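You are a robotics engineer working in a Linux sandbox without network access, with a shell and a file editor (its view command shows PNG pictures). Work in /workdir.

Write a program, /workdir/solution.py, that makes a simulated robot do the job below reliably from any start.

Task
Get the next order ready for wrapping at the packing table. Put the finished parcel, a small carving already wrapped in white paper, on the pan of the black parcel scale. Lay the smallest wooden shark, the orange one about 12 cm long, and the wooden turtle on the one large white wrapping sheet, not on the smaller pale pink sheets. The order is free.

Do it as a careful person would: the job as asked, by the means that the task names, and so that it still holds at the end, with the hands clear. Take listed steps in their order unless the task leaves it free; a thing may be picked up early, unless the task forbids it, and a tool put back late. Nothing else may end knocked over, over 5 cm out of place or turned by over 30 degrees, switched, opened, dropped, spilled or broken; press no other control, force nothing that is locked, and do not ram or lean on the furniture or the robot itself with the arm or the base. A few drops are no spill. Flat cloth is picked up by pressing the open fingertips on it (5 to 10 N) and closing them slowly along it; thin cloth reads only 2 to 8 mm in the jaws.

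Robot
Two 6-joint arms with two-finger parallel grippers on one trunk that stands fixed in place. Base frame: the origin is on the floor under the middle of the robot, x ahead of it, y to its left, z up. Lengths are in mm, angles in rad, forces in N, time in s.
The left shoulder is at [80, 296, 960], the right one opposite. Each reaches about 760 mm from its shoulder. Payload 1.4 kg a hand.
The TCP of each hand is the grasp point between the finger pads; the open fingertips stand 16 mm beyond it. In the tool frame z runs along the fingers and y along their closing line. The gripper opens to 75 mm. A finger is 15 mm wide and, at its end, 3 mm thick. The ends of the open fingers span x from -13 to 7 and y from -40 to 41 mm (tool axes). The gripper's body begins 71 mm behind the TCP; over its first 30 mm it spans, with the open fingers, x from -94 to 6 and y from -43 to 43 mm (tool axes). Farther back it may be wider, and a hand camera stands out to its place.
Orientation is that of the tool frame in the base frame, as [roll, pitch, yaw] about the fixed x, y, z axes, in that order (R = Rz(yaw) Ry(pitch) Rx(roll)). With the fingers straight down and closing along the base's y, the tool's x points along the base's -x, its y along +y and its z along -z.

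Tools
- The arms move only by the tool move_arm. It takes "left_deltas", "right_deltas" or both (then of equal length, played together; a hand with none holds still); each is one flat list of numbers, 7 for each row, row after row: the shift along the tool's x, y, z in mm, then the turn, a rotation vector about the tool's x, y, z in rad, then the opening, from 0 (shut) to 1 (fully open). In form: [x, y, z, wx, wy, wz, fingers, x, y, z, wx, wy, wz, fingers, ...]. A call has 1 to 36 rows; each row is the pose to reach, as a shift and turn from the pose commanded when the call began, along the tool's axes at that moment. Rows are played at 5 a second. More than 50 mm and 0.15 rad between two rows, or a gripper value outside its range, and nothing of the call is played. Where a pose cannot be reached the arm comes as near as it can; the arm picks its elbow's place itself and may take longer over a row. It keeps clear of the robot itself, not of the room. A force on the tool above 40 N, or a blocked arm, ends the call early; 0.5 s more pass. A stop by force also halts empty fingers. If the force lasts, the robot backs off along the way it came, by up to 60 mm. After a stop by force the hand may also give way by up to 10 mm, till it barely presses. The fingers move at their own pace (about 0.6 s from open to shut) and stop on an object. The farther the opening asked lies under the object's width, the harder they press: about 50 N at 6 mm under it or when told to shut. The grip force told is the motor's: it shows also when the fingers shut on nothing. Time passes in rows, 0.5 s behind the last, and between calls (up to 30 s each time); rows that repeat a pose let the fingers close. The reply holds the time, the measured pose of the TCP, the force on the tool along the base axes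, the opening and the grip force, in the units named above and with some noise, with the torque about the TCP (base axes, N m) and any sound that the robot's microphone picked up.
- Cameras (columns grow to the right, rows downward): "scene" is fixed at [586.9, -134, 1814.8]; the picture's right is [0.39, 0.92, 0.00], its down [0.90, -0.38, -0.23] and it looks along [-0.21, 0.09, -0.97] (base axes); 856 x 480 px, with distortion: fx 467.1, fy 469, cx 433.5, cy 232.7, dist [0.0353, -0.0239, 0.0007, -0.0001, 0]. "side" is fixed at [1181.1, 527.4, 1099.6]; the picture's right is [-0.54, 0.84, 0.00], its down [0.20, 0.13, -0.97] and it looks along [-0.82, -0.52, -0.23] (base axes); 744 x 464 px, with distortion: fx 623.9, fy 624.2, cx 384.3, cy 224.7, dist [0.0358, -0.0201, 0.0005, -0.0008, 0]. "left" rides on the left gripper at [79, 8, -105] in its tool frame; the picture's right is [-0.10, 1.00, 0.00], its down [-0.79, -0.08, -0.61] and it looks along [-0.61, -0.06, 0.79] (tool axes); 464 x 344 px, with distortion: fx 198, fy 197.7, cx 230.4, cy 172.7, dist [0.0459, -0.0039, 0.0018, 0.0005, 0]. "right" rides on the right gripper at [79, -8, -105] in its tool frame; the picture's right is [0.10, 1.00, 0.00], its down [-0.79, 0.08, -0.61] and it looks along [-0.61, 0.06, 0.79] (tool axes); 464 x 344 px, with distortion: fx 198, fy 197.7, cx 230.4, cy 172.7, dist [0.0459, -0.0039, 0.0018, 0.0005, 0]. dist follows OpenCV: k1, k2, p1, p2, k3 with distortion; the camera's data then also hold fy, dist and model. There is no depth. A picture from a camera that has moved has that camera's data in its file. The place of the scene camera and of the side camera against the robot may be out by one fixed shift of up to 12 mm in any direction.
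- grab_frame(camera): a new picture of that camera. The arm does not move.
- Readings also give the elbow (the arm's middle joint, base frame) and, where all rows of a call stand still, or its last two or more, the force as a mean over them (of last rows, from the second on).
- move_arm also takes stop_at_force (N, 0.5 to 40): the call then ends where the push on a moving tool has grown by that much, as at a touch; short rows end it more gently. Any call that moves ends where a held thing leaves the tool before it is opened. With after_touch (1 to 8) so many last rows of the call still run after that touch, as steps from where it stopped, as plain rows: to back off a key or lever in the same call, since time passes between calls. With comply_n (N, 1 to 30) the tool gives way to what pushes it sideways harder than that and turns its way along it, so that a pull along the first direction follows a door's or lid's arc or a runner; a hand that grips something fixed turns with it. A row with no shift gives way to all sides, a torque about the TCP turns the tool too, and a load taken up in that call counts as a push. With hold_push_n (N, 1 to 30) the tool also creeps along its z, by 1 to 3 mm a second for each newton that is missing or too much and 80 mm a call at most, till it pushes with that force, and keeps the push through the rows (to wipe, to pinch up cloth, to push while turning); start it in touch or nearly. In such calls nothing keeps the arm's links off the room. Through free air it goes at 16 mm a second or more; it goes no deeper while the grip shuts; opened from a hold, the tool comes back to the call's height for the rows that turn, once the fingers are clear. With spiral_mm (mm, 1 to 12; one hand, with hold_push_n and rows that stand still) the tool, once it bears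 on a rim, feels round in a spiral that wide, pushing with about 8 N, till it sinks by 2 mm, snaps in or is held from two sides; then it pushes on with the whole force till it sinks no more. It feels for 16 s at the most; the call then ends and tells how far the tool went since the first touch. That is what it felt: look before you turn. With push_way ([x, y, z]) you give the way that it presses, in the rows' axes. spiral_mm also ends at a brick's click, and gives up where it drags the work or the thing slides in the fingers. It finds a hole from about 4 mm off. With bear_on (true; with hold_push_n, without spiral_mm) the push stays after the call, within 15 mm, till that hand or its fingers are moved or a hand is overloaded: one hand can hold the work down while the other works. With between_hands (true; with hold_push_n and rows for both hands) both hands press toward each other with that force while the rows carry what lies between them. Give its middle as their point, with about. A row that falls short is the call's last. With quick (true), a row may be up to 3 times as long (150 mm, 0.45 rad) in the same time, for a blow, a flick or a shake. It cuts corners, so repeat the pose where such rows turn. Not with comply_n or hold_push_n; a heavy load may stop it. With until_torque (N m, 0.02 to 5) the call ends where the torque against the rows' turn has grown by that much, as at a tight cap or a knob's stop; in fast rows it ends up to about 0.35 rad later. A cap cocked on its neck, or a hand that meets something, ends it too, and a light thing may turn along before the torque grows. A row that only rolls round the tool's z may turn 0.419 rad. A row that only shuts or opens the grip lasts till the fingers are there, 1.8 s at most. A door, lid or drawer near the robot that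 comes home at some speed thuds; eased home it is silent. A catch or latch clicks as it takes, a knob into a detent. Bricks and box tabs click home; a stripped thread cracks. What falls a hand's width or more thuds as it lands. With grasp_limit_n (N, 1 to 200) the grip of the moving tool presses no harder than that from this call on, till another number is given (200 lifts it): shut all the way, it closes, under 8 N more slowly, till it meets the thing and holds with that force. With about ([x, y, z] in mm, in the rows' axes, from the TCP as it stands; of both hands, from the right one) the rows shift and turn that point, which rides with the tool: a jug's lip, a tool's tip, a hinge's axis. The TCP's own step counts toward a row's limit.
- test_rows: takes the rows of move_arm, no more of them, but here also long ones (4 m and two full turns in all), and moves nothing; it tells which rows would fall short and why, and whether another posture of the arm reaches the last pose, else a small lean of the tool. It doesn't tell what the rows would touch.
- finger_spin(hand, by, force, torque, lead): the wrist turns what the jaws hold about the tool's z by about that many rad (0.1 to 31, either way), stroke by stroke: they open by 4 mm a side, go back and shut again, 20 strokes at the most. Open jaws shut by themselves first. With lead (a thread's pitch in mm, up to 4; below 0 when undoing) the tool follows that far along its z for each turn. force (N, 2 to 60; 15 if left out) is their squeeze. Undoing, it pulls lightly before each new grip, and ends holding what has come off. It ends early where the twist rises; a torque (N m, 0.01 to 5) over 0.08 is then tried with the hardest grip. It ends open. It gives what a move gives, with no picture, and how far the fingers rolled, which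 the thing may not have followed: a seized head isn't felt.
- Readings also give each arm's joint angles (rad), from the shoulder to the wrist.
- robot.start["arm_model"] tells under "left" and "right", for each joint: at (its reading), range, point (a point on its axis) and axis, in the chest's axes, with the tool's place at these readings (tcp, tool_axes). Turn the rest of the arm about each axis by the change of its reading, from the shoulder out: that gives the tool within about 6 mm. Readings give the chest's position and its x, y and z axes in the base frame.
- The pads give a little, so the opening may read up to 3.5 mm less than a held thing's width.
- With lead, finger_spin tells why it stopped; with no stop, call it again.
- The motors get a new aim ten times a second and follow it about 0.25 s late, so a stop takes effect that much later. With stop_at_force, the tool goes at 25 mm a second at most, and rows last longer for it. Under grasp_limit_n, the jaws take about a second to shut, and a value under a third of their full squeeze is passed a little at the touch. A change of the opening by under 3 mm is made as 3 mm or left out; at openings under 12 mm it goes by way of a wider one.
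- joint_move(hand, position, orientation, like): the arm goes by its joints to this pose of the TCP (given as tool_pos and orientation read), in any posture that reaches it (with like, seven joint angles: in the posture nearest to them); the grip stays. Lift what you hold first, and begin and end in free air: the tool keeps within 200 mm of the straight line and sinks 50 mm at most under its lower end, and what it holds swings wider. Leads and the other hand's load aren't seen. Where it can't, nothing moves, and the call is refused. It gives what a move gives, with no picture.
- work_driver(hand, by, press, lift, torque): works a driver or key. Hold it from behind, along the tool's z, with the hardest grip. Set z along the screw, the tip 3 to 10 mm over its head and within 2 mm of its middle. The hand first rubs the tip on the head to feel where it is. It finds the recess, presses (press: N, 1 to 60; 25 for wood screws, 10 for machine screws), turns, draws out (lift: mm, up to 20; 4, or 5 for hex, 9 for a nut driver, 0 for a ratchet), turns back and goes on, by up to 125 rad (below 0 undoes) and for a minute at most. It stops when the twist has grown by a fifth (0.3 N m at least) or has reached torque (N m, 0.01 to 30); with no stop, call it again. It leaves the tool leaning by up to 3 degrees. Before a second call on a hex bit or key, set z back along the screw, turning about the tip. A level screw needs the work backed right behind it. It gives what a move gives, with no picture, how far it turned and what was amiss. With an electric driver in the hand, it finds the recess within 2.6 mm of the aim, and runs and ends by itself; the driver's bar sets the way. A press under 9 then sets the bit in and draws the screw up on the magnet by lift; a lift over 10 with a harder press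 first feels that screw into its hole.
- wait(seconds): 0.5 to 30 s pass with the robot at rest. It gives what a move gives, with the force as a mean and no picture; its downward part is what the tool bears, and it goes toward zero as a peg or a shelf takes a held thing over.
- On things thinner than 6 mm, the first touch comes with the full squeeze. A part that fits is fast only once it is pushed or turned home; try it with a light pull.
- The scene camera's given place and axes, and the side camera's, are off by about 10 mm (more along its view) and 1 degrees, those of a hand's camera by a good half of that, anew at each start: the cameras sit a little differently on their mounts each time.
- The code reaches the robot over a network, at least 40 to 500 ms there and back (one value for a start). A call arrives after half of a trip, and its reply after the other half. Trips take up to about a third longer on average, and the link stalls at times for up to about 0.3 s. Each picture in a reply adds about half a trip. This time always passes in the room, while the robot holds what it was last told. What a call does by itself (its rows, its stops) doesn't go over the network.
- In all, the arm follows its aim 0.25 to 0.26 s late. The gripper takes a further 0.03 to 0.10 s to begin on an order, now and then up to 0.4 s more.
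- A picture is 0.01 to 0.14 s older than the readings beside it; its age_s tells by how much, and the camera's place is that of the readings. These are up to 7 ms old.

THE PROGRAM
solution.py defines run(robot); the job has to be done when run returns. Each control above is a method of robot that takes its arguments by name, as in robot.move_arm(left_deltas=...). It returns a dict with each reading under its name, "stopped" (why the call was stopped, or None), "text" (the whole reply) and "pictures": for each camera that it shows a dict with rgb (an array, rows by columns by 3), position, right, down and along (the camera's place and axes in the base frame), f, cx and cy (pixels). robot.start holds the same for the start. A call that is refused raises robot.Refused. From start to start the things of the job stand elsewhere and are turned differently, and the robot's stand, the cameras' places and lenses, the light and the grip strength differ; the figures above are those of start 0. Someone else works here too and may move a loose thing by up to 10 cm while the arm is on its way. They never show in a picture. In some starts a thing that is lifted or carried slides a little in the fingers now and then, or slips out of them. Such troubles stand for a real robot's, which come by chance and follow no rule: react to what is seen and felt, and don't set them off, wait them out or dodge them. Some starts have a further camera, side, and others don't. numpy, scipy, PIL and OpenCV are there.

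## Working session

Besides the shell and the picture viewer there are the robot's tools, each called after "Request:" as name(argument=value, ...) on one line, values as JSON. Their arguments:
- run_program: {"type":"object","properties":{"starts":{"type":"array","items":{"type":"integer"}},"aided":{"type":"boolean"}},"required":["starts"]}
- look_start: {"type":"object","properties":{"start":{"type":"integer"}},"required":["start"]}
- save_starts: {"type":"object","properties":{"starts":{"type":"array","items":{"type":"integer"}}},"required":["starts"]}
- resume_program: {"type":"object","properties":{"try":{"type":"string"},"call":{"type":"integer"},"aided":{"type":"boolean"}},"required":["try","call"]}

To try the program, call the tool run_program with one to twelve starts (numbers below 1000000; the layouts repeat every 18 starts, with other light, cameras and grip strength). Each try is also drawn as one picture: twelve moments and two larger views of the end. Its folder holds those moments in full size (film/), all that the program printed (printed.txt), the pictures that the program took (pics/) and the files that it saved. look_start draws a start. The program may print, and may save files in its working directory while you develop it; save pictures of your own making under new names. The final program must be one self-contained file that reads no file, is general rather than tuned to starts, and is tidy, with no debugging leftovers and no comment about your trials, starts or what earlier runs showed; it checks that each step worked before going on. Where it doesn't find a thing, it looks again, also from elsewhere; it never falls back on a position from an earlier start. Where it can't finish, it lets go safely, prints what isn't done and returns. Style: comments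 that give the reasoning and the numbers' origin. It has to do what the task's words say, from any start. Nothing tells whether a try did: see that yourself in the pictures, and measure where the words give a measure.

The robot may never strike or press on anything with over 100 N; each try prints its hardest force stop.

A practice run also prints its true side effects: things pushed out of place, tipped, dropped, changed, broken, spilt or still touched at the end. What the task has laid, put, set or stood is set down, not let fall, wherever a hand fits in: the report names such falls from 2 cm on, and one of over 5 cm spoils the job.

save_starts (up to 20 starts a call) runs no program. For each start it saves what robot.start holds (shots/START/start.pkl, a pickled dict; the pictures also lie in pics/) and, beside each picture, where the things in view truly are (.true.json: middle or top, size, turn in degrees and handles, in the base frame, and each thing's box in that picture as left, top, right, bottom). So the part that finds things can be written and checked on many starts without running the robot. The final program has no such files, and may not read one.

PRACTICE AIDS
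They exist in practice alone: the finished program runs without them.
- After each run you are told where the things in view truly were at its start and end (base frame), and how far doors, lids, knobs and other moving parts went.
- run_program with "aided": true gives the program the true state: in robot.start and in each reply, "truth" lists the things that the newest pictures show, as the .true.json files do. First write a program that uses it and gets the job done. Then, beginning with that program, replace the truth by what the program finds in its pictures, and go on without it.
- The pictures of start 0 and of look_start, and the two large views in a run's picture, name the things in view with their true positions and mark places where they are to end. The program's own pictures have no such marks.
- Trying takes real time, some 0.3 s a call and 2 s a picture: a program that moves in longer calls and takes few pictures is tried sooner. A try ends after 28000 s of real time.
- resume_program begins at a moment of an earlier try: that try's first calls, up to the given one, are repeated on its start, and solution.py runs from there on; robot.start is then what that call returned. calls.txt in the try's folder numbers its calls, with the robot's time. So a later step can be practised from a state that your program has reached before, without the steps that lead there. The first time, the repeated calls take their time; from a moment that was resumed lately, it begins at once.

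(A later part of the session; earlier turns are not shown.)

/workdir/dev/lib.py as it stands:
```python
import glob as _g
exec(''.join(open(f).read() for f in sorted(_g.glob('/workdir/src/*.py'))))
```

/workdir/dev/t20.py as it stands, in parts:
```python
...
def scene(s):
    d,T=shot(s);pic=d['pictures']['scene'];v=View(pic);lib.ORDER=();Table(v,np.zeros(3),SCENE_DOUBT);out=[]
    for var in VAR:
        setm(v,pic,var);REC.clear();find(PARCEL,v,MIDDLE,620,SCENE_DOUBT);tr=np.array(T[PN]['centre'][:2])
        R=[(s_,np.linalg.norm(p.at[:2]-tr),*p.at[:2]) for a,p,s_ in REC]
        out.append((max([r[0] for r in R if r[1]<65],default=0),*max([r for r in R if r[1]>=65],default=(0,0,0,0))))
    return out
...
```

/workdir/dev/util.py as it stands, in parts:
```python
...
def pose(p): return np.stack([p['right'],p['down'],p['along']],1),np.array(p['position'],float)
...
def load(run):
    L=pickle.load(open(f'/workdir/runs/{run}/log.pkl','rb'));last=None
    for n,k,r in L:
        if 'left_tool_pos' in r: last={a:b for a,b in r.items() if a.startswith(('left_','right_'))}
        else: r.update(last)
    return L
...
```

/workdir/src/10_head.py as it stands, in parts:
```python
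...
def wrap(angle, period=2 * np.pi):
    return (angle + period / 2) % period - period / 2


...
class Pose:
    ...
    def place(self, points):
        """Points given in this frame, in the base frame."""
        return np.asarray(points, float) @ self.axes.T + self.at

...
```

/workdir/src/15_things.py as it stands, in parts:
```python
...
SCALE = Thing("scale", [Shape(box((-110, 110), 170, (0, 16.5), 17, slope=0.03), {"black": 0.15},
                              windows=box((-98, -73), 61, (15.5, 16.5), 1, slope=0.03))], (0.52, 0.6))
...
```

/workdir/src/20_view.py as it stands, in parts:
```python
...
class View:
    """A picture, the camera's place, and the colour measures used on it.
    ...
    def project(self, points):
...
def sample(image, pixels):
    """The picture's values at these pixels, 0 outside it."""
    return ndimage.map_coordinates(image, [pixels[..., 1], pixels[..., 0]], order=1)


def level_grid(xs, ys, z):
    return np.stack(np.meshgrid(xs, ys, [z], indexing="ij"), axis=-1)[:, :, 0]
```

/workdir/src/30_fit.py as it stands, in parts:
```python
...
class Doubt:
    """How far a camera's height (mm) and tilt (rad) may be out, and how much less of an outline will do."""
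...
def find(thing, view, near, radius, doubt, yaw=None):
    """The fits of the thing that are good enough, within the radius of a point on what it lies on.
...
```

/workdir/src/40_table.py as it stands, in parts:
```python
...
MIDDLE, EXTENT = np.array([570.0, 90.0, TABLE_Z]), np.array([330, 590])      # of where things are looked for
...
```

```bash
cd /workdir && ls runs runs/012_start25* | head -80; cat runs/012_start25/printed.txt; cat dev/tell.py; cat dev/util.py; cat dev/sc.py
```

```text
runs:
002_start0
003_start0
003_start13
003_start5
006_start0
006_start2
006_start9
007_start0
007_start2
007_start7
007_start9
008_start0
008_start1
008_start3
008_start4
008_start6
008_start7
009_start10
009_start11
009_start12
009_start13
009_start14
009_start15
009_start16
009_start17
009_start5
009_start8
010_start11
010_start12
010_start15
010_start2
010_start5
010_start8
011_start19
011_start21
011_start23
011_start24
011_start28
011_start8
012_start20
012_start21
012_start22
012_start25
012_start27
012_start29
012_start30
012_start32

runs/012_start25:
calls.txt
film
film.png
log.pkl
notes.pkl
pics
printed.txt
solution.py
parcel: it slipped out of the fingers
shark: TEST shifted by [23. 87.]
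turtle: TEST shifted by [ 12. -75.]
turtle: stopped in row 6 (left hand): the held thing left the tool; the commanded pose is now the measured one
turtle: stopped in row 1 (left hand): the held thing left the tool; the commanded pose is now the measured one
parcel: a move was refused: row 1 steps farther than a row can; nothing moved
parcel: a move was refused: row 1 steps farther than a row can; nothing moved
turtle: it slipped out of the fingers
parcel: a move was refused: row 1 steps farther than a row can; nothing moved
parcel: a move was refused: row 1 steps farther than a row can; nothing moved
Not done: the parcel is not in its place
import sys;sys.path.insert(0,'/workdir/dev')
from util import *
np.set_printoptions(precision=1,suppress=True,linewidth=200)
NM={'shark':'wooden orange shark carving','turtle':'wooden turtle carving','parcel':'carving wrapped in paper','scale':'parcel scale'}
run=sys.argv[1];what=sys.argv[2].split(',');lo,hi=(int(sys.argv[3]),int(sys.argv[4])) if len(sys.argv)>3 else (0,9999)
L=pickle.load(open(f'/workdir/runs/{run}/log.pkl','rb'));N=pickle.load(open(f'/workdir/runs/{run}/notes.pkl','rb'))
def deg(s): return np.r_[s[:3],np.degrees(s[3:])]
def yaw(p): return round(np.degrees(np.arctan2(p[2][1,0],p[2][0,0])),1)
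for i,(n,k,r) in enumerate(L):
    if not lo<=i<=hi: continue
    if n=='move_arm' and 'calls' in what:
        s='left' if 'left_deltas' in k else 'right';d=k[s+'_deltas']
        print(i,r['clock'],s[0],r['stack'][5:],len(d)//7,np.array(r[s+'_tool_pos']),'F',np.array(r[s+'_wrist_force']),'w',r[s+'_grip_width'],r['stopped'] or '','REACH' if 'out of reach' in r['text'] else '')
    for x in N:
        if x[0]!=i or x[1] not in what: continue
        if x[1]=='sight':
            t=[t for t in r.get('truth',[]) if t['name']==NM[x[3]]]
            sh=max([y[4] for y in N if y[0]==i and y[1]=='refine' and y[2]==x[3]]);fs=[round(y[4],2) for y in N if y[0]==i and y[1]=='refine' and y[2]=='fingers']
            print(i,'sight',x[3],'exp',x[4][1],yaw(x[4]),'seen',*((x[5][1],yaw(x[5])) if x[5] else [None]),'%.2f'%sh,'slant',np.degrees(Rot.from_matrix(x[6]).as_rotvec())[:2],*fs,'true',*([t[0]['centre'][:2],t[0]['yaw']] if t else ''))
        elif x[1]=='move': print(i,'   move',x[2][0],deg(x[3]),'err',deg(x[4]-x[3]))
        elif x[1]=='grip': print(i,'grip',x[2][0],x[3],round(x[4][0],1),None if x[4][1] is None else deg(x[4][1]))
        elif x[1]=='way': print(i,'way',x[2][0],deg(x[3]),deg(x[5][1]),deg(x[4]),round(x[5][0],1))
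        elif x[1]=='survey': print(i,'survey',[(a,p[1].round().tolist(),yaw(p)) for a,p in x[2]],x[3])
import pickle, json, glob, numpy as np, cv2
from scipy.spatial.transform import Rotation as Rot
np.set_printoptions(precision=2, suppress=True, linewidth=170)
def rv(v): return Rot.from_rotvec(v).as_matrix()
def Kof(p): return np.array([[p['f'],0,p['cx']],[0,p.get('fy',p['f']),p['cy']],[0,0,1]])
def pose(p): return np.stack([p['right'],p['down'],p['along']],1),np.array(p['position'],float)
def proj(p,X,R=None,c=None):
    if R is None:R,c=pose(p)
    Xc=(np.asarray(X,float)-c)@R
    x=Xc[...,0]/Xc[...,2];y=Xc[...,1]/Xc[...,2];r2=x*x+y*y
    k1,k2,p1,p2,k3=p['dist'];g=1+r2*(k1+r2*(k2+r2*k3))
    u=np.stack([p['f']*(x*g+2*p1*x*y+p2*(r2+2*x*x))+p['cx'],p['fy']*(y*g+p1*(r2+2*y*y)+2*p2*x*y)+p['cy']],-1)
    u[(Xc[...,2]<1)|(r2>2.6)]=-1e4
    return u
def rays(p,uv):
    n=cv2.undistortPointsIter(np.asarray(uv,float).reshape(-1,1,2),Kof(p),np.array(p['dist'],float),None,None,(3,30,1e-6)).reshape(-1,2)
    d=np.c_[n,np.ones(len(n))];return d/np.linalg.norm(d,axis=1)[:,None]
def ortho(p,x0,x1,y0,y1,z,s=1.,R=None,c=None):
    X,Y=np.meshgrid(np.arange(x0,x1,1/s),np.arange(y0,y1,1/s),indexing='ij')
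    u=proj(p,np.stack([X,Y,np.full_like(X,z)],-1),R,c).astype(np.float32)
    return cv2.remap(p['rgb'],u[...,0],u[...,1],cv2.INTER_CUBIC)
def shot(s):
    d=pickle.load(open(f'/workdir/shots/{s}/start.pkl','rb'));T={}
    for f in glob.glob(f'/workdir/shots/{s}/pics/*.true.json'):
        for t in json.load(open(f))['things']: T[t['name']]=t
    return d,T
def grid(ims,cols,out,rgb=True):
    H=max(i.shape[0] for i in ims); W=max(i.shape[1] for i in ims)
    rows=(len(ims)+cols-1)//cols
    M=np.zeros((rows*H,cols*W,3),np.uint8)
    for k,i in enumerate(ims):
        if i.ndim==2:i=np.dstack([i]*3)
        M[k//cols*H:k//cols*H+i.shape[0],k%cols*W:k%cols*W+i.shape[1]]=i
    cv2.imwrite(out,M[:,:,::-1] if rgb else M)
def rect(t):
    a=np.radians(t['yaw']);R=np.array([[np.cos(a),-np.sin(a)],[np.sin(a),np.cos(a)]])
    return (np.array([[1,1],[1,-1],[-1,-1],[-1,1]])*np.array(t['size'][:2])/2)@R.T+t.get('centre',t.get('top'))[:2]
def load(run):
    L=pickle.load(open(f'/workdir/runs/{run}/log.pkl','rb'));last=None
    for n,k,r in L:
        if 'left_tool_pos' in r: last={a:b for a,b in r.items() if a.startswith(('left_','right_'))}
        else: r.update(last)
    return L
def overlay(L,th,p,v,rgb,size=300,pad=30,label=''):
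    loc,nr=L['outline'](th,p,v,2.0);px=v.project(p.place(loc));q=px.clip([0,0],rgb.shape[1::-1]);c=(q.max(0)+q.min(0))/2;k=size/(np.ptp(q,axis=0).max()+pad)
    im=cv2.warpAffine(rgb,np.array([[k,0,size/2-k*c[0]],[0,k,size/2-k*c[1]]]),(size,size),flags=cv2.INTER_CUBIC)
    for q in (px-c)*k+size/2: cv2.circle(im,(int(round(q[0])),int(round(q[1]))),1,(0,255,255),-1)
    cv2.putText(im,label,(3,14),0,.45,(0,255,0),1)
    return im
"""sc.py run:call ... : the Table of logged scene pictures"""
import sys;sys.path.insert(0,'/workdir/dev')
from util import *
import lib
from lib import *
REC=[];r0=lib.refine
def rec(th,p,v,*a):
    o=r0(th,p,v,*a);REC.append((next((t for t in (SCALE,*ORDER) if th in t.shapes),None),o.pose,o.share));return o
lib.refine=rec
ims=[]
for a in sys.argv[1:]:
    run,idx=a.split(':');L=load(run);S=[i for i,(n,k,r) in enumerate(L) if k.get('camera')=='scene']
    for j in map(int,idx.split(',')):
        pic=L[S[j]][2]['pictures']['scene'];v=View(pic);REC.clear();t=Table(v,SCENE_DOUBT)
        u=v.project(level_grid(np.arange(XS[0],XS[-1],1.5),np.arange(YS[0],YS[-1],1.5),750)).astype(np.float32)
        im=cv2.remap(pic['rgb'],u[...,0],u[...,1],cv2.INTER_LINEAR)
        for m,c in [(t.top,(0,255,0)),(t.sheet,(0,0,255))]+[(d,(255,0,255) if isinstance(k,str) else (0,255,255)) for k,(d,_) in t.obstacles.items()]:
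            if m is not None: cv2.drawContours(im,[2*q for q in cv2.findContours((m>0).astype(np.uint8),cv2.RETR_LIST,cv2.CHAIN_APPROX_SIMPLE)[0]],-1,c,1)
        cv2.putText(im,f'{run} #{S[j]}',(5,500),0,.7,(0,255,0),2);ims.append(im)
        for th in (SCALE,*ORDER):
            R=sorted([x for x in REC if x[0] is th],key=lambda x:-x[2]);o=[]
            for x in R:
                if all(np.linalg.norm(x[1].at[:2]-q[:2])>40 for q in o): o.append(np.r_[x[1].at[:2],x[2],t.read(t.top,x[1].at[None])])
            print(run,j,th.name,th in t.poses,*[f'({q[0]:.0f},{q[1]:.0f}) {q[2]:.2f} in{q[3]:.0f}' for q in o[:2]])
grid(ims,2,'dev/a.png')
```

```bash
cd /workdir && export OMP_NUM_THREADS=1 OPENBLAS_NUM_THREADS=1; python dev/tell.py 012_start25 survey,sight,grip | cut -c1-260
```

```text
5 survey [('scale', [414.0, -280.0, 750.0], np.float64(-0.5)), ('parcel', [596.0, -220.0, 750.0], np.float64(129.4)), ('shark', [416.0, 330.0, 750.0], np.float64(-151.7)), ('turtle', [542.0, 521.0, 750.0], np.float64(41.6))] [0. 0. 0.]
11 sight scale exp [ 413.6 -280.3  750. ] -0.5 seen [ 424.2 -302.4  743.5] -2.4 0.84 slant [0.6 2.6] 0.54 true [430.0, -300.0] -90.0
11 grip l parcel 3333.3 None
11 grip r parcel 5.3 [  9.5   1.7  28.4 180.   30.    5. ]
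14 sight parcel exp [ 606.6 -241.8  750. ] 129.4 seen [ 623.4 -244.   738.3] 127.6 0.89 slant [0.5 2.4] 0.57 true [620.0, -237.0] 130.0
14 grip r parcel 5.3 [ 13.2   1.8  27.7 180.   40.    5. ]
16 sight parcel exp [ 623.4 -244.   738.3] 127.6 seen [ 621.5 -243.2  737.5] 128.4 0.96 slant [-0.4  2.2] 0.59 true [620.0, -237.0] 130.0
18 sight parcel exp [ 621.5 -243.2  737.5] 128.4 seen [ 620.4 -244.3  739.4] 126.4 0.69 slant [-2.   0.6] 0.57 true [620.0, -237.0] 130.0
20 sight parcel exp [ 620.4 -244.3  739.4] 126.4 seen [ 624.8 -245.3  740.4] 128.5 0.85 slant [-0.4  1.1] 0.55 true [620.0, -237.0] 130.0
31 survey [('scale', [517.0, 647.0, 750.0], np.float64(-179.9)), ('parcel', [596.0, -219.0, 750.0], np.float64(124.9)), ('shark', [427.0, 308.0, 750.0], np.float64(-151.6)), ('turtle', [553.0, 499.0, 750.0], np.float64(41.6))] [ 10.6 -22.1   0. ]
31 grip l shark 3.2 [  3.8  -0.   22.1 180.   30.    0. ]
31 grip r shark 3333.3 None
34 sight shark exp [426.9 307.6 750. ] -151.6 seen [424.6 315.  745. ] -153.5 0.94 slant [ 0.9 -0.2] 0.66 true [434.0, 315.0] -151.0
34 grip l shark 2.8 [  3.8  -0.   22.1 180.   30.    0. ]
36 sight shark exp [424.6 315.  745. ] -153.5 seen [424.9 317.1 743.2] -153.4 0.97 slant [ 1.3 -0.7] 0.68 true [434.0, 315.0] -151.0
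38 sight shark exp [424.9 317.1 743.2] -153.4 seen [427.2 319.2 742.4] -153.5 0.91 slant [ 1.5 -0.9] true [434.0, 315.0] -151.0
41 sight shark exp [427.2 319.2 742.4] -153.5 seen [430.3 321.7 743.7] -153.4 0.78 slant [ 1.1 -1.4] true [434.0, 315.0] -151.0
61 survey [('scale', [514.0, 654.0, 750.0], np.float64(-179.9)), ('parcel', [594.0, -211.0, 750.0], np.float64(124.7)), ('shark', [452.0, 400.0, 750.0], np.float64(-170.1)), ('turtle', [550.0, 507.0, 750.0], np.float64(41.6))] [  8.3 -14.7   0. ]
61 grip l turtle 4.1 [-5.7  0.  22.3  0.  20.   0. ]
61 grip r turtle 3333.3 None
64 sight turtle exp [550.3 506.6 750. ] 41.6 seen [550.6 509.6 751.8] 39.8 0.90 slant [0.7 0.2] 0.7 true [557.0, 518.0] 42.0
64 grip l turtle 4.1 [-5.7  0.  22.3  0.  20.   0. ]
66 sight turtle exp [550.6 509.6 751.8] 39.8 seen [550.1 511.4 752.1] 39.8 0.93 slant [0.6 0.3] 0.7 true [557.0, 518.0] 42.0
68 sight turtle exp [550.1 511.4 752.1] 39.8 seen [550.8 514.2 751.2] 39.9 0.91 slant [0.6 0. ] true [557.0, 518.0] 42.0
71 sight turtle exp [550.8 514.2 751.2] 39.9 seen [551.4 515.3 751. ] 39.8 0.82 slant [0.5 0.2] true [557.0, 518.0] 42.0
94 survey [('scale', [422.0, -292.0, 750.0], np.float64(-0.5)), ('parcel', [594.0, -208.0, 750.0], np.float64(125.0)), ('shark', [453.0, 403.0, 750.0], np.float64(-170.2)), ('turtle', [567.0, 438.0, 750.0], np.float64(37.3))] [  8.7 -11.7   0. ]
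97 sight scale exp [ 422.4 -292.   750. ] -0.5 seen [ 424.7 -300.1  744.4] -2.0 0.80 slant [0.6 2.6] 0.48 true [430.0, -300.0] -90.0
97 grip l parcel 3333.3 None
97 grip r parcel 6.4 [ 11.3   1.7  28.1 180.   35.    5. ]
100 sight parcel exp [ 596.3 -215.7  750. ] 125.0 seen [ 612.7 -224.4  741.8] 123.1 0.93 slant [1.1 3.2] 0.57 true [609.0, -214.0] 125.0
100 grip r parcel 6.9 [ 13.2   1.8  27.7 180.   40.    5. ]
102 sight parcel exp [ 612.7 -224.4  741.8] 123.1 seen [ 612. -226.  744.] 123.8 0.96 slant [1.7 2.8] 0.57 true [609.0, -214.0] 125.0
104 sight parcel exp [ 612. -226.  744.] 123.8 seen [ 613.3 -225.1  741.6] 123.7 0.96 slant [1.4 2.5] 0.56 true [609.0, -214.0] 125.0
106 sight parcel exp [ 613.3 -225.1  741.6] 123.7 seen [ 613.7 -222.4  742.8] 124.1 0.76 slant [0.1 1.8] 0.55 true [609.0, -214.0] 125.0
132 survey [('scale', [425.0, -300.0, 750.0], np.float64(-0.5)), ('parcel', [437.0, -299.0, 767.0], np.float64(-3.3)), ('shark', [455.0, 395.0, 750.0], np.float64(-170.1)), ('turtle', [569.0, 430.0, 750.0], np.float64(37.3))] [ 11.1 -19.8   0. ]
132 grip l shark 3.4 [  2.8  -0.   22.2 180.   25.    0. ]
132 grip r shark 3333.3 None
136 sight shark exp [455.1 394.8 750. ] -170.1 seen [451.2 403.2 747.2] -172.4 0.92 slant [ 0.4 -1. ] 0.66 true [460.0, 401.0] -170.0
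136 grip l shark 2.6 [  2.8  -0.   22.2 180.   25.    0. ]
138 sight shark exp [451.2 403.2 747.2] -172.4 seen [448.5 403.5 747.6] -172.0 0.94 slant [ 1.5 -1.9] 0.68 true [460.0, 401.0] -170.0
140 sight shark exp [448.5 403.5 747.6] -172.0 seen [453.  403.9 745.6] -172.2 0.94 slant [ 1.6 -1.8] true [460.0, 401.0] -170.0
143 sight shark exp [453.  403.9 745.6] -172.2 seen [456.  406.9 746.6] -172.1 0.87 slant [ 1.1 -2. ] true [460.0, 401.0] -170.0
169 survey [('scale', [421.0, -292.0, 750.0], np.float64(-0.5)), ('parcel', [433.0, -291.0, 767.0], np.float64(-3.3)), ('shark', [498.0, -19.0, 750.0], np.float64(138.4)), ('turtle', [566.0, 438.0, 750.0], np.float64(37.3))] [  7.2 -11.4   0. ]
169 grip l turtle 4.2 [-6.8  1.2 25.3  0.  20.  -5. ]
169 grip r turtle 3333.3 None
172 sight turtle exp [565.5 438.2 750. ] 37.3 seen [568.2 436.7 751.3] 35.2 0.91 slant [0.8 0.2] 0.7 true [575.0, 445.0] 38.0
172 grip l turtle 3.7 [-6.8  1.2 25.3  0.  20.  -5. ]
174 sight turtle exp [568.2 436.7 751.3] 35.2 seen [568.  437.3 750.6] 35.4 0.92 slant [ 0.9 -0. ] 0.7 true [575.0, 445.0] 38.0
176 sight turtle exp [568.  437.3 750.6] 35.4 seen [568.4 442.  750.5] 35.5 0.86 slant [0.7 0. ] true [575.0, 445.0] 38.0
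179 sight turtle exp [568.4 442.  750.5] 35.5 seen [569.5 443.  750.4] 35.4 0.82 slant [0.8 0.3] true [575.0, 445.0] 38.0
187 survey [('scale', [424.0, -293.0, 750.0], np.float64(-0.5)), ('parcel', [435.0, -292.0, 767.0], np.float64(-3.4)), ('shark', [500.0, -21.0, 750.0], np.float64(138.3)), ('turtle', [583.0, 441.0, 750.0], np.float64(34.6))] [  9.9 -12.9   0. ]
187 grip l turtle 4.7 [-6.8  1.2 25.3  0.  20.  -5. ]
187 grip r turtle 3333.3 None
190 sight turtle exp [583.2 440.7 750. ] 34.6 seen [582.7 442.4 751. ] 32.6 0.90 slant [ 0.5 -0.2] 0.7 true [590.0, 449.0] 35.0
190 grip l turtle 4.3 [-6.8  1.2 25.3  0.  20.  -5. ]
192 sight turtle exp [582.7 442.4 751. ] 32.6 seen [582.5 443.5 750.8] 32.8 0.90 slant [ 0.9 -0.2] 0.7 true [590.0, 449.0] 35.0
194 sight turtle exp [582.5 443.5 750.8] 32.8 seen [583.5 446.3 750.9] 32.9 0.86 slant [0.7 0. ] true [590.0, 449.0] 35.0
197 sight turtle exp [583.5 446.3 750.9] 32.9 seen [583.6 447.8 750.6] 32.8 0.81 slant [0.8 0.1] true [590.0, 449.0] 35.0
205 survey [('scale', [515.0, 657.0, 750.0], np.float64(-179.9)), ('parcel', [434.0, -296.0, 750.0], np.float64(-3.2)), ('shark', [500.0, -19.0, 750.0], np.float64(138.3)), ('turtle', [599.0, 445.0, 750.0], np.float64(29.8))] [  9.4 -11.2   0. ]
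211 survey [('scale', [515.0, 658.0, 750.0], np.float64(-179.8)), ('parcel', [434.0, -296.0, 750.0], np.float64(-3.1)), ('shark', [500.0, -19.0, 750.0], np.float64(138.3)), ('turtle', [599.0, 445.0, 750.0], np.float64(29.7))] [  9.4 -11.2   0. ]
217 survey [('scale', [423.0, -291.0, 750.0], np.float64(-0.5)), ('parcel', [435.0, -291.0, 767.0], np.float64(-3.4)), ('shark', [500.0, -19.0, 750.0], np.float64(138.4)), ('turtle', [599.0, 445.0, 750.0], np.float64(29.8))] [  9.4 -11.2   0. ]
217 grip l turtle 5.5 [-8.2  1.3 25.3  0.  25.  -5. ]
217 grip r turtle 3333.3 None
220 sight turtle exp [599.5 444.9 750. ] 29.8 seen [599.5 444.7 750.2] 27.9 0.90 slant [ 0.8 -0.2] 0.69 true [607.0, 452.0] 30.0
220 grip l turtle 5.1 [-8.2  1.3 25.3  0.  25.  -5. ]
222 sight turtle exp [599.5 444.7 750.2] 27.9 seen [599.7 444.  750.2] 27.8 0.92 slant [ 1.2 -0.2] 0.69 true [607.0, 452.0] 30.0
224 sight turtle exp [599.7 444.  750.2] 27.8 seen [601.  447.2 749.9] 27.7 0.89 slant [ 1.  -0.1] true [607.0, 452.0] 30.0
227 sight turtle exp [601.  447.2 749.9] 27.7 seen [600.9 449.9 750.7] 27.8 0.81 slant [1.2 0.1] true [607.0, 452.0] 30.0
246 survey [('scale', [515.0, 657.0, 750.0], np.float64(-179.9)), ('parcel', [434.0, -296.0, 750.0], np.float64(177.0)), ('shark', [500.0, -20.0, 750.0], np.float64(138.3)), ('turtle', [498.0, 117.0, 750.0], np.float64(-58.9))] [  9.4 -11.4   0. ]
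252 survey [('scale', [515.0, 657.0, 750.0], np.float64(-179.9)), ('parcel', [434.0, -297.0, 750.0], np.float64(-3.1)), ('shark', [500.0, -19.0, 750.0], np.float64(138.3)), ('turtle', [498.0, 117.0, 750.0], np.float64(-58.9))] [  9.4 -11.4   0. ]
252 grip l turtle 1.3 [-3.7  0.  21.9  0.  10.   0. ]
252 grip r turtle 29.3 [ 10.6  -8.4  31.3 173.   35.  -16. ]
256 sight turtle exp [498.4 116.7 750. ] -58.9 seen [501.9 117.9 752. ] -60.5 0.94 slant [-1.1 -0.4] 0.69 true [507.0, 112.0] -58.0
256 grip l turtle 0.2 [-3.7  0.  21.9  0.  10.   0. ]
258 sight turtle exp [501.9 117.9 752. ] -60.5 seen [502.7 120.8 752.6] -60.2 0.94 slant [-1.5 -0.3] 0.69 true [507.0, 112.0] -58.0
260 sight turtle exp [502.7 120.8 752.6] -60.2 seen [504.2 117.9 751. ] -60.5 0.91 slant [-1.7  0. ] true [507.0, 112.0] -58.0
263 sight turtle exp [504.2 117.9 751. ] -60.5 seen [504.3 116.6 752. ] -60.8 0.84 slant [-1.6  0.2] true [507.0, 112.0] -58.0
290 survey [('scale', [519.0, 658.0, 750.0], np.float64(-179.9)), ('parcel', [437.0, -295.0, 750.0], np.float64(-3.2)), ('shark', [504.0, -18.0, 750.0], np.float64(137.9)), ('turtle', [504.0, 130.0, 750.0], np.float64(76.1))] [ 13.  -10.2   0. ]
296 survey [('scale', [519.0, 658.0, 750.0], np.float64(-179.9)), ('parcel', [437.0, -295.0, 750.0], np.float64(-3.1)), ('shark', [504.0, -18.0, 750.0], np.float64(138.0)), ('turtle', [504.0, 130.0, 750.0], np.float64(76.0))] [ 13.  -10.2   0. ]
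```

View /workdir/runs/012_start25/film.png

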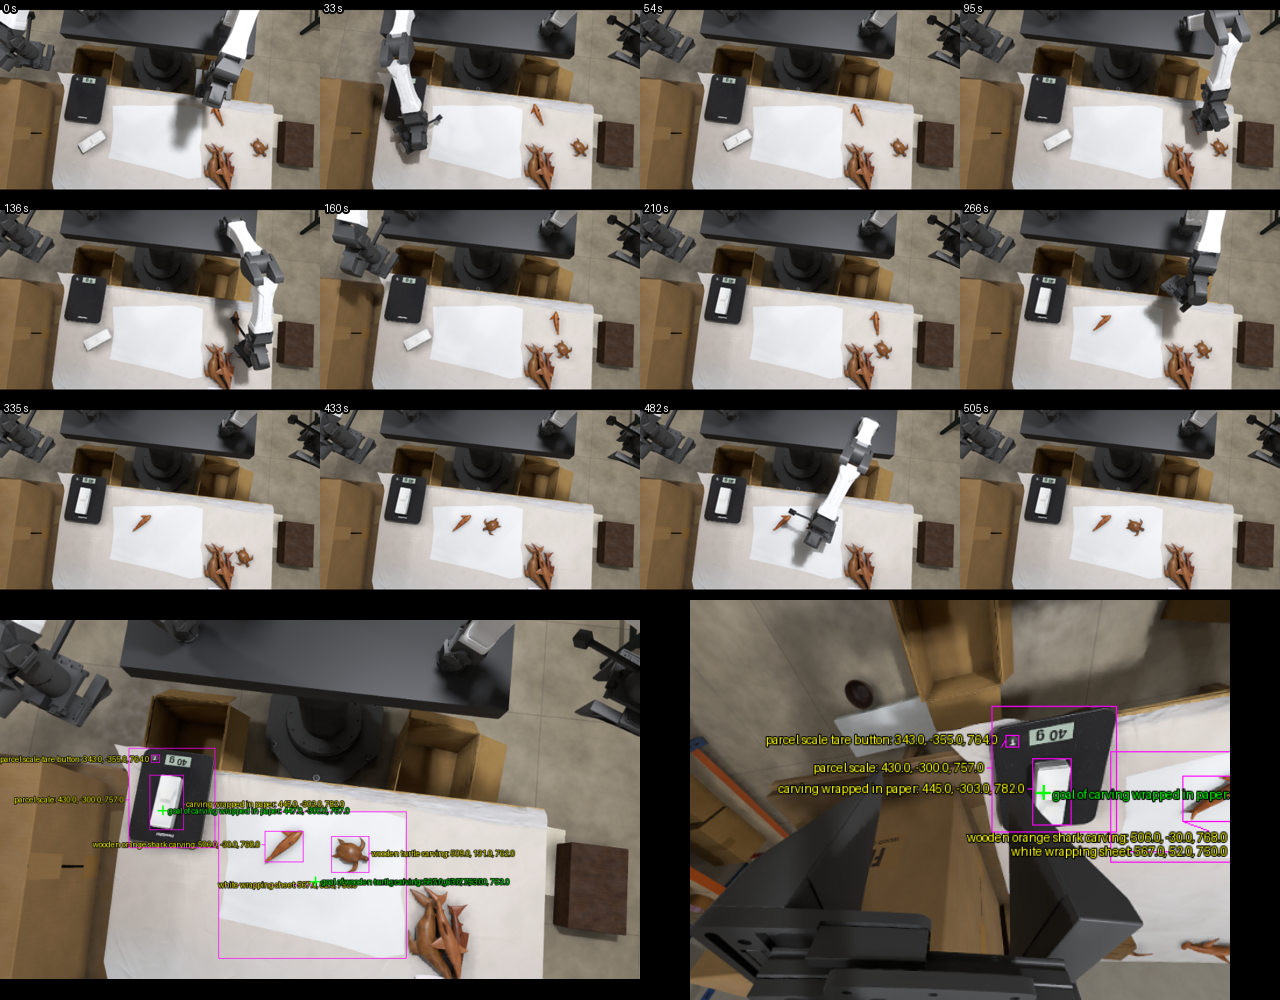

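```bash
cd /workdir && export OMP_NUM_THREADS=1 OPENBLAS_NUM_THREADS=1; cat dev/lib.py; python dev/sc.py 012_start25:0,1,4,7; cat dev/sv.py; cat dev/mkset.py; cat dev/sf.py
```

```text
import glob as _g
exec(''.join(open(f).read() for f in sorted(_g.glob('/workdir/src/*.py'))))
012_start25 0 scale True (414,-280) 0.56 in93 (506,668) 0.55 in-57
012_start25 0 parcel True (596,-220) 0.97 in161 (368,518) 0.76 in31
012_start25 0 shark True (416,330) 0.94 in88 (696,343) 0.55 in45
012_start25 0 turtle True (542,521) 0.93 in85 (298,-309) 0.39 in-6
012_start25 1 scale True (506,669) 0.55 in128 (414,-280) 0.55 in-13
012_start25 1 parcel True (585,-197) 0.97 in173 (364,429) 0.78 in27
012_start25 1 shark True (416,330) 0.94 in79 (546,604) 0.50 in131
012_start25 1 turtle True (542,522) 0.93 in174 (577,620) 0.30 in96
012_start25 4 scale True (414,-280) 0.55 in93 (506,669) 0.55 in-58
012_start25 4 parcel True (426,-279) 1.00 in96 (367,518) 0.76 in30
012_start25 4 shark True (444,415) 0.93 in110 (614,356) 0.55 in124
012_start25 4 turtle True (558,450) 0.94 in153 (345,-263) 0.35 in44
012_start25 7 scale True (506,669) 0.56 in128 (414,-280) 0.55 in-13
012_start25 7 parcel True (424,-285) 0.91 in-8 (364,432) 0.78 in27
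012_start25 7 shark True (491,-8) 0.98 in157 (615,356) 0.54 in124
012_start25 7 turtle True (590,456) 0.93 in137 (571,614) 0.33 in103
"""sv.py [code] : scene detection over the saved pictures"""
import sys;sys.path.insert(0,'/workdir/dev')
from util import *
import lib
from lib import *
from multiprocessing import Pool
S=pickle.load(open('/workdir/dev/scene.pkl','rb'))
for c in sys.argv[1:]: exec(c,lib.__dict__)
REC=[];f0=lib.find
def rec(th,v,near,r,d,*a):
    o=f0(th,v,near,r,Doubt(d.height,d.tilt,1),*a);REC.extend((th,f,near[2]) for f in o);return [f for f in o if f.share>th.least_share[v.close]-d.lenience]
lib.find=rec
def one(c):
    REC.clear();T=c['truth'];v=lib.View(c['pic']);t=lib.Table(v,lib.SCENE_DOUBT);out={}
    for th in (SCALE,*lib.ORDER):
        if th.name not in T: continue
        tr=np.array(T[th.name]['centre'][:2]);R=[(np.linalg.norm(f.pose.at[:2]-tr),f.share-(dullness(v,f.pose) if th is PARCEL else 0),f.pose.at) for a,f,z in REC if a is th and (t.inside(f.pose.at)>-65 if th is SCALE else t.bears(f.pose,z))]
        fa=max([(s,*at[:2].astype(int)) for d,s,at in R if d>=65],default=(0,0,0))
        out[th.name]=(max([s for d,s,_ in R if d<65],default=0),fa[0],th in t.poses and np.linalg.norm(t.poses[th].at[:2]-tr)<65,*fa[1:])
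    out['sheet']=t.sheet is not None
    return c['name'].replace('_start','_'),out
if __name__=='__main__':
    with Pool(2) as p: res=p.map(one,S)
    pickle.dump(res,open('/workdir/dev/sv.pkl','wb'))
    for n,g in product(('scale','parcel','shark','turtle'),'s0'):
        a=np.array([o[n] for k,o in res if n in o and k[0]==g],float);nm=[k for k,o in res if n in o and k[0]==g]
        if not nm: continue
        print(n,'found',int(a[:,2].sum()),'of',len(a),'true low',*[f'{nm[i]}:{a[i,0]:.2f}' for i in np.argsort(a[:,0])[:5]],'\n    false high',*[f'{nm[i]}:{a[i,1]:.2f}@{a[i,3]:.0f},{a[i,4]:.0f}' for i in np.argsort(-a[:,1])[:5]])
    print('no sheet',[k for k,o in res if not o['sheet']])
"""collects logged hand views and scene views into dev/hand.pkl, dev/scene.pkl"""
import sys,os;sys.path.insert(0,'/workdir/dev')
from util import *
NM={'wooden orange shark carving':'shark','wooden turtle carving':'turtle','carving wrapped in paper':'parcel','parcel scale':'scale','white wrapping sheet':'sheet'}
H=[];S=[]
for s in range(58):
    d,T=shot(s);S.append(dict(name=f's{s}',pic=d['pictures']['scene'],truth={NM[k]:v for k,v in T.items() if k in NM}))
for d in sorted(glob.glob('/workdir/runs/*')):
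    run=os.path.basename(d)
    if int(run[:3])<7 or not os.path.exists(d+'/notes.pkl'): continue
    L=load(run);N=pickle.load(open(d+'/notes.pkl','rb'));T={};TT=[]
    for n,k,r in L:
        for t in r.get('truth',[]):
            if t['name'] in NM: T[NM[t['name']]]=t
        TT.append(dict(T))
    if not T: continue
    seen=set()
    for i,(n,k,r) in enumerate(L):
        if k.get('camera')=='scene':
            key=str([(np.round(np.array(t['centre'])/5)).tolist() for t in TT[i].values()])
            if key in seen: continue
            seen.add(key);S.append(dict(name=f'{run}#{i}',pic=r['pictures']['scene'],truth=TT[i]))
    for x in N:
        if x[1]!='sight': continue
        i,_,side,th,e,res,slant,reading,eye=x[:9]
        F=[y for y in N if y[0]==i and y[1]=='refine' and y[2]!='fingers']
        if not F or eye is None: continue
        r=L[i][2];best=max(F,key=lambda y:y[4])
        H.append(dict(name=f'{run}#{i}',pic=r['pictures'][side],camera=F[0][5][1:],eye=eye[1:],width=r[side+'_grip_width'],thing=th,expected=e[1:],
                      tracking='take' in r['stack'],found=res is not None,best=best[3][1:],share=best[4],truth=TT[i].get(th)))
pickle.dump(H,open('/workdir/dev/hand.pkl','wb'));pickle.dump(S,open('/workdir/dev/scene.pkl','wb'))
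print(len(H),len(S))
"""sf.py thing name... : best distinct fits in saved scene pictures"""
import sys;sys.path.insert(0,'/workdir/dev')
from util import *
import lib
from lib import *
from multiprocessing import Pool
S={c['name'].replace('_start','_'):c for c in pickle.load(open('/workdir/dev/scene.pkl','rb'))}
TH={t.name:t for t in (SHARK,TURTLE,PARCEL,SCALE)}
th=TH[sys.argv[1]];lib.ORDER=(th,) if th is not SCALE else ()
REC=[];f0=lib.find
def rec(t,v,near,r,d,*a):
    o=f0(t,v,near,r,Doubt(d.height,d.tilt,1),*a);REC.extend((t,f,near[2]) for f in o);return [f for f in o if f.share>t.least_share[v.close]-d.lenience]
lib.find=rec
def one(n):
    c=S[n];REC.clear();v=View(c['pic']);t=lib.Table(v,SCENE_DOUBT);o=[]
    for a,f,z in REC:
        if a is PARCEL: f.share-=dullness(v,f.pose)
    for a,f,z in sorted(REC,key=lambda x:-x[1].share):
        if a is th and (th is SCALE or t.bears(f.pose,z)) and all(np.linalg.norm(f.pose.at[:2]-q.pose.at[:2])>30 for q in o): o.append(f)
    im=c['pic']['rgb'].copy();im[v.clear==0]=im[v.clear==0]*.6+[0,0,60]
    o=(o+o)[:2]
    return [overlay(globals(),th.shapes[0],f.pose,v,im.astype(np.uint8),pad=70,label=f'{n} {f.share:.2f} in{t.read(t.top,f.pose.at[None])[0]:.0f}') for f in o]
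if __name__=='__main__':
    with Pool(2) as p: R=p.map(one,sys.argv[2:])
    grid([r[0] for r in R]+[r[1] for r in R],len(R),'dev/a.png')
```

View /workdir/dev/a.png

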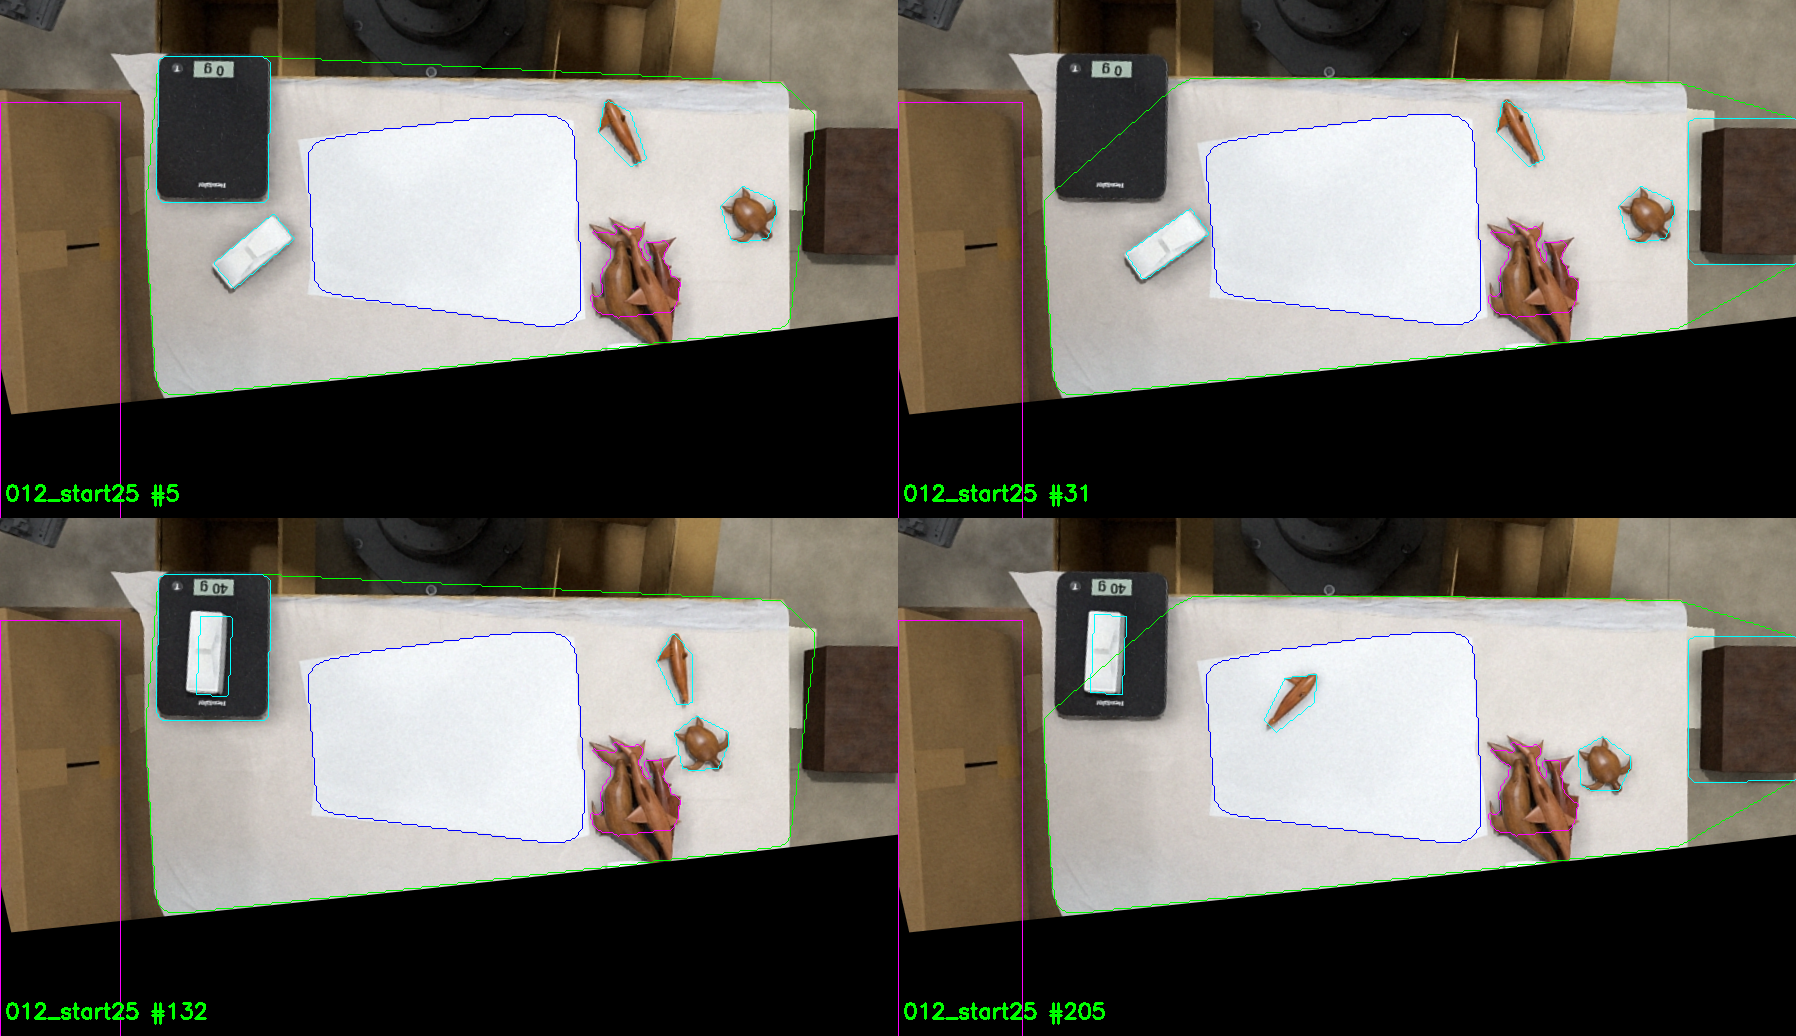

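```bash
cd /workdir && export OMP_NUM_THREADS=1 OPENBLAS_NUM_THREADS=1; python dev/mkset.py; cat > dev/ss.py <<'E'
"""scale candidates in all scene pictures: share, display contrast, body colour"""
import sys;sys.path.insert(0,'/workdir/dev')
from util import *
import lib
from lib import *
from multiprocessing import Pool
S=pickle.load(open('/workdir/dev/scene.pkl','rb'))
def one(c):
    if 'scale' not in c['truth']: return []
    v=View(c['pic']);tr=np.array(c['truth']['scale']['centre'][:2]);out=[]
    for f in find(SCALE,v,MIDDLE,EXTENT,Doubt(10,.02,1)):
        st=np.linspace(-1,1,9)
        g=lambda m,x,hx,hy: sample(m,v.project(f.pose.place(level_grid(x+hx*st,hy*st,16))))
        disp=np.median(g(v.light,-85.5,9,26));body=np.median(g(v.light,0,100,75));red=np.median(g(v.red,0,100,75))
        out.append((c['name'],np.linalg.norm(f.pose.at[:2]-tr)<65 and abs(wrap(f.pose.yaw))<.5,f.share,disp-body,body,red,*f.pose.at,np.degrees(f.pose.yaw)))
    return out
if __name__=='__main__':
    with Pool(2) as p: R=p.map(one,S)
    pickle.dump(R,open('/workdir/dev/ss.pkl','wb'))
    T=[max((o for o in r if o[1]),key=lambda o:o[2],default=None) for r in R if r];print('none',sum(t is None for t in T),len(T));T=[t for t in T if t]
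    A=np.array([t[2:6] for t in T]);print('true pct',np.percentile(A,[0,2,10,50,90,100],axis=0))
    print('low',[(t[0],round(t[2],2)) for t in sorted(T,key=lambda t:t[2])[:8]])
    F=[o for r in R for o in r if not o[1] and o[2]>.3]
    for key in (2,3):
        print('false',key)
        for o in sorted(F,key=lambda o:-o[key])[:8]: print(o[0],np.array(o[2:]))
E
time python dev/ss.py; python dev/sf.py scale '012_25#5' '012_25#31'
```

```text
777 266
none 0 266
true pct [[ 0.5   0.87 -1.71 -0.06]
 [ 0.55  0.94 -1.7  -0.02]
 [ 0.61  1.11 -1.67 -0.01]
 [ 0.73  1.26 -1.6   0.03]
 [ 0.92  1.35 -1.52  0.09]
 [ 0.98  1.46 -1.41  0.14]]
low [('007_start7#126', np.float64(0.5)), ('012_start25#290', np.float64(0.55)), ('012_start25#246', np.float64(0.55)), ('012_start25#205', np.float64(0.55)), ('012_start25#169', np.float64(0.55)), ('012_start25#187', np.float64(0.55)), ('012_start25#61', np.float64(0.55)), ('012_start25#94', np.float64(0.55))]
false 2
s41 [   0.86    0.34   -1.61    0.15  430.98 -285.28  747.54  178.31]
s9 [   0.85    0.04   -1.6     0.03  442.39 -294.08  746.28  179.35]
s9 [   0.85    0.04   -1.6     0.03  442.39 -294.08  746.28  179.35]
007_start9#42 [   0.85    0.09   -1.59    0.02  442.34 -294.02  746.58  179.34]
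007_start9#73 [   0.85    0.09   -1.6     0.03  442.42 -294.14  746.04  179.33]
007_start9#105 [   0.84    0.09   -1.6     0.02  442.42 -294.13  746.16  179.33]
007_start9#4 [   0.84    0.08   -1.59    0.03  442.52 -294.13  746.02  179.35]
007_start9#4 [   0.84    0.08   -1.59    0.03  442.52 -294.13  746.02  179.35]
false 3
012_start20#202 [   0.47    1.98   -1.91    0.11  257.33 -288.79  762.1   179.12]
011_start24#170 [   0.34    1.97   -1.98    0.17  262.98 -297.89  750.77  162.24]
011_start24#122 [   0.34    1.96   -1.96    0.17  263.02 -297.94  751.    162.31]
011_start24#135 [   0.34    1.95   -1.95    0.22  262.81 -298.62  750.62  162.46]
012_start27#86 [   0.48    1.94   -1.87    0.35  294.75 -262.15  756.83  170.02]
012_start27#33 [   0.48    1.93   -1.87    0.36  294.76 -262.16  756.65  170.  ]
012_start27#64 [   0.46    1.9    -1.84    0.35  294.76 -262.77  756.41  169.69]
s24 [  0.3    1.9   -1.97   0.02 243.34  85.29 746.58 177.1 ]
real	0m40.156s
user	1m14.974s
sys	0m1.934s
```

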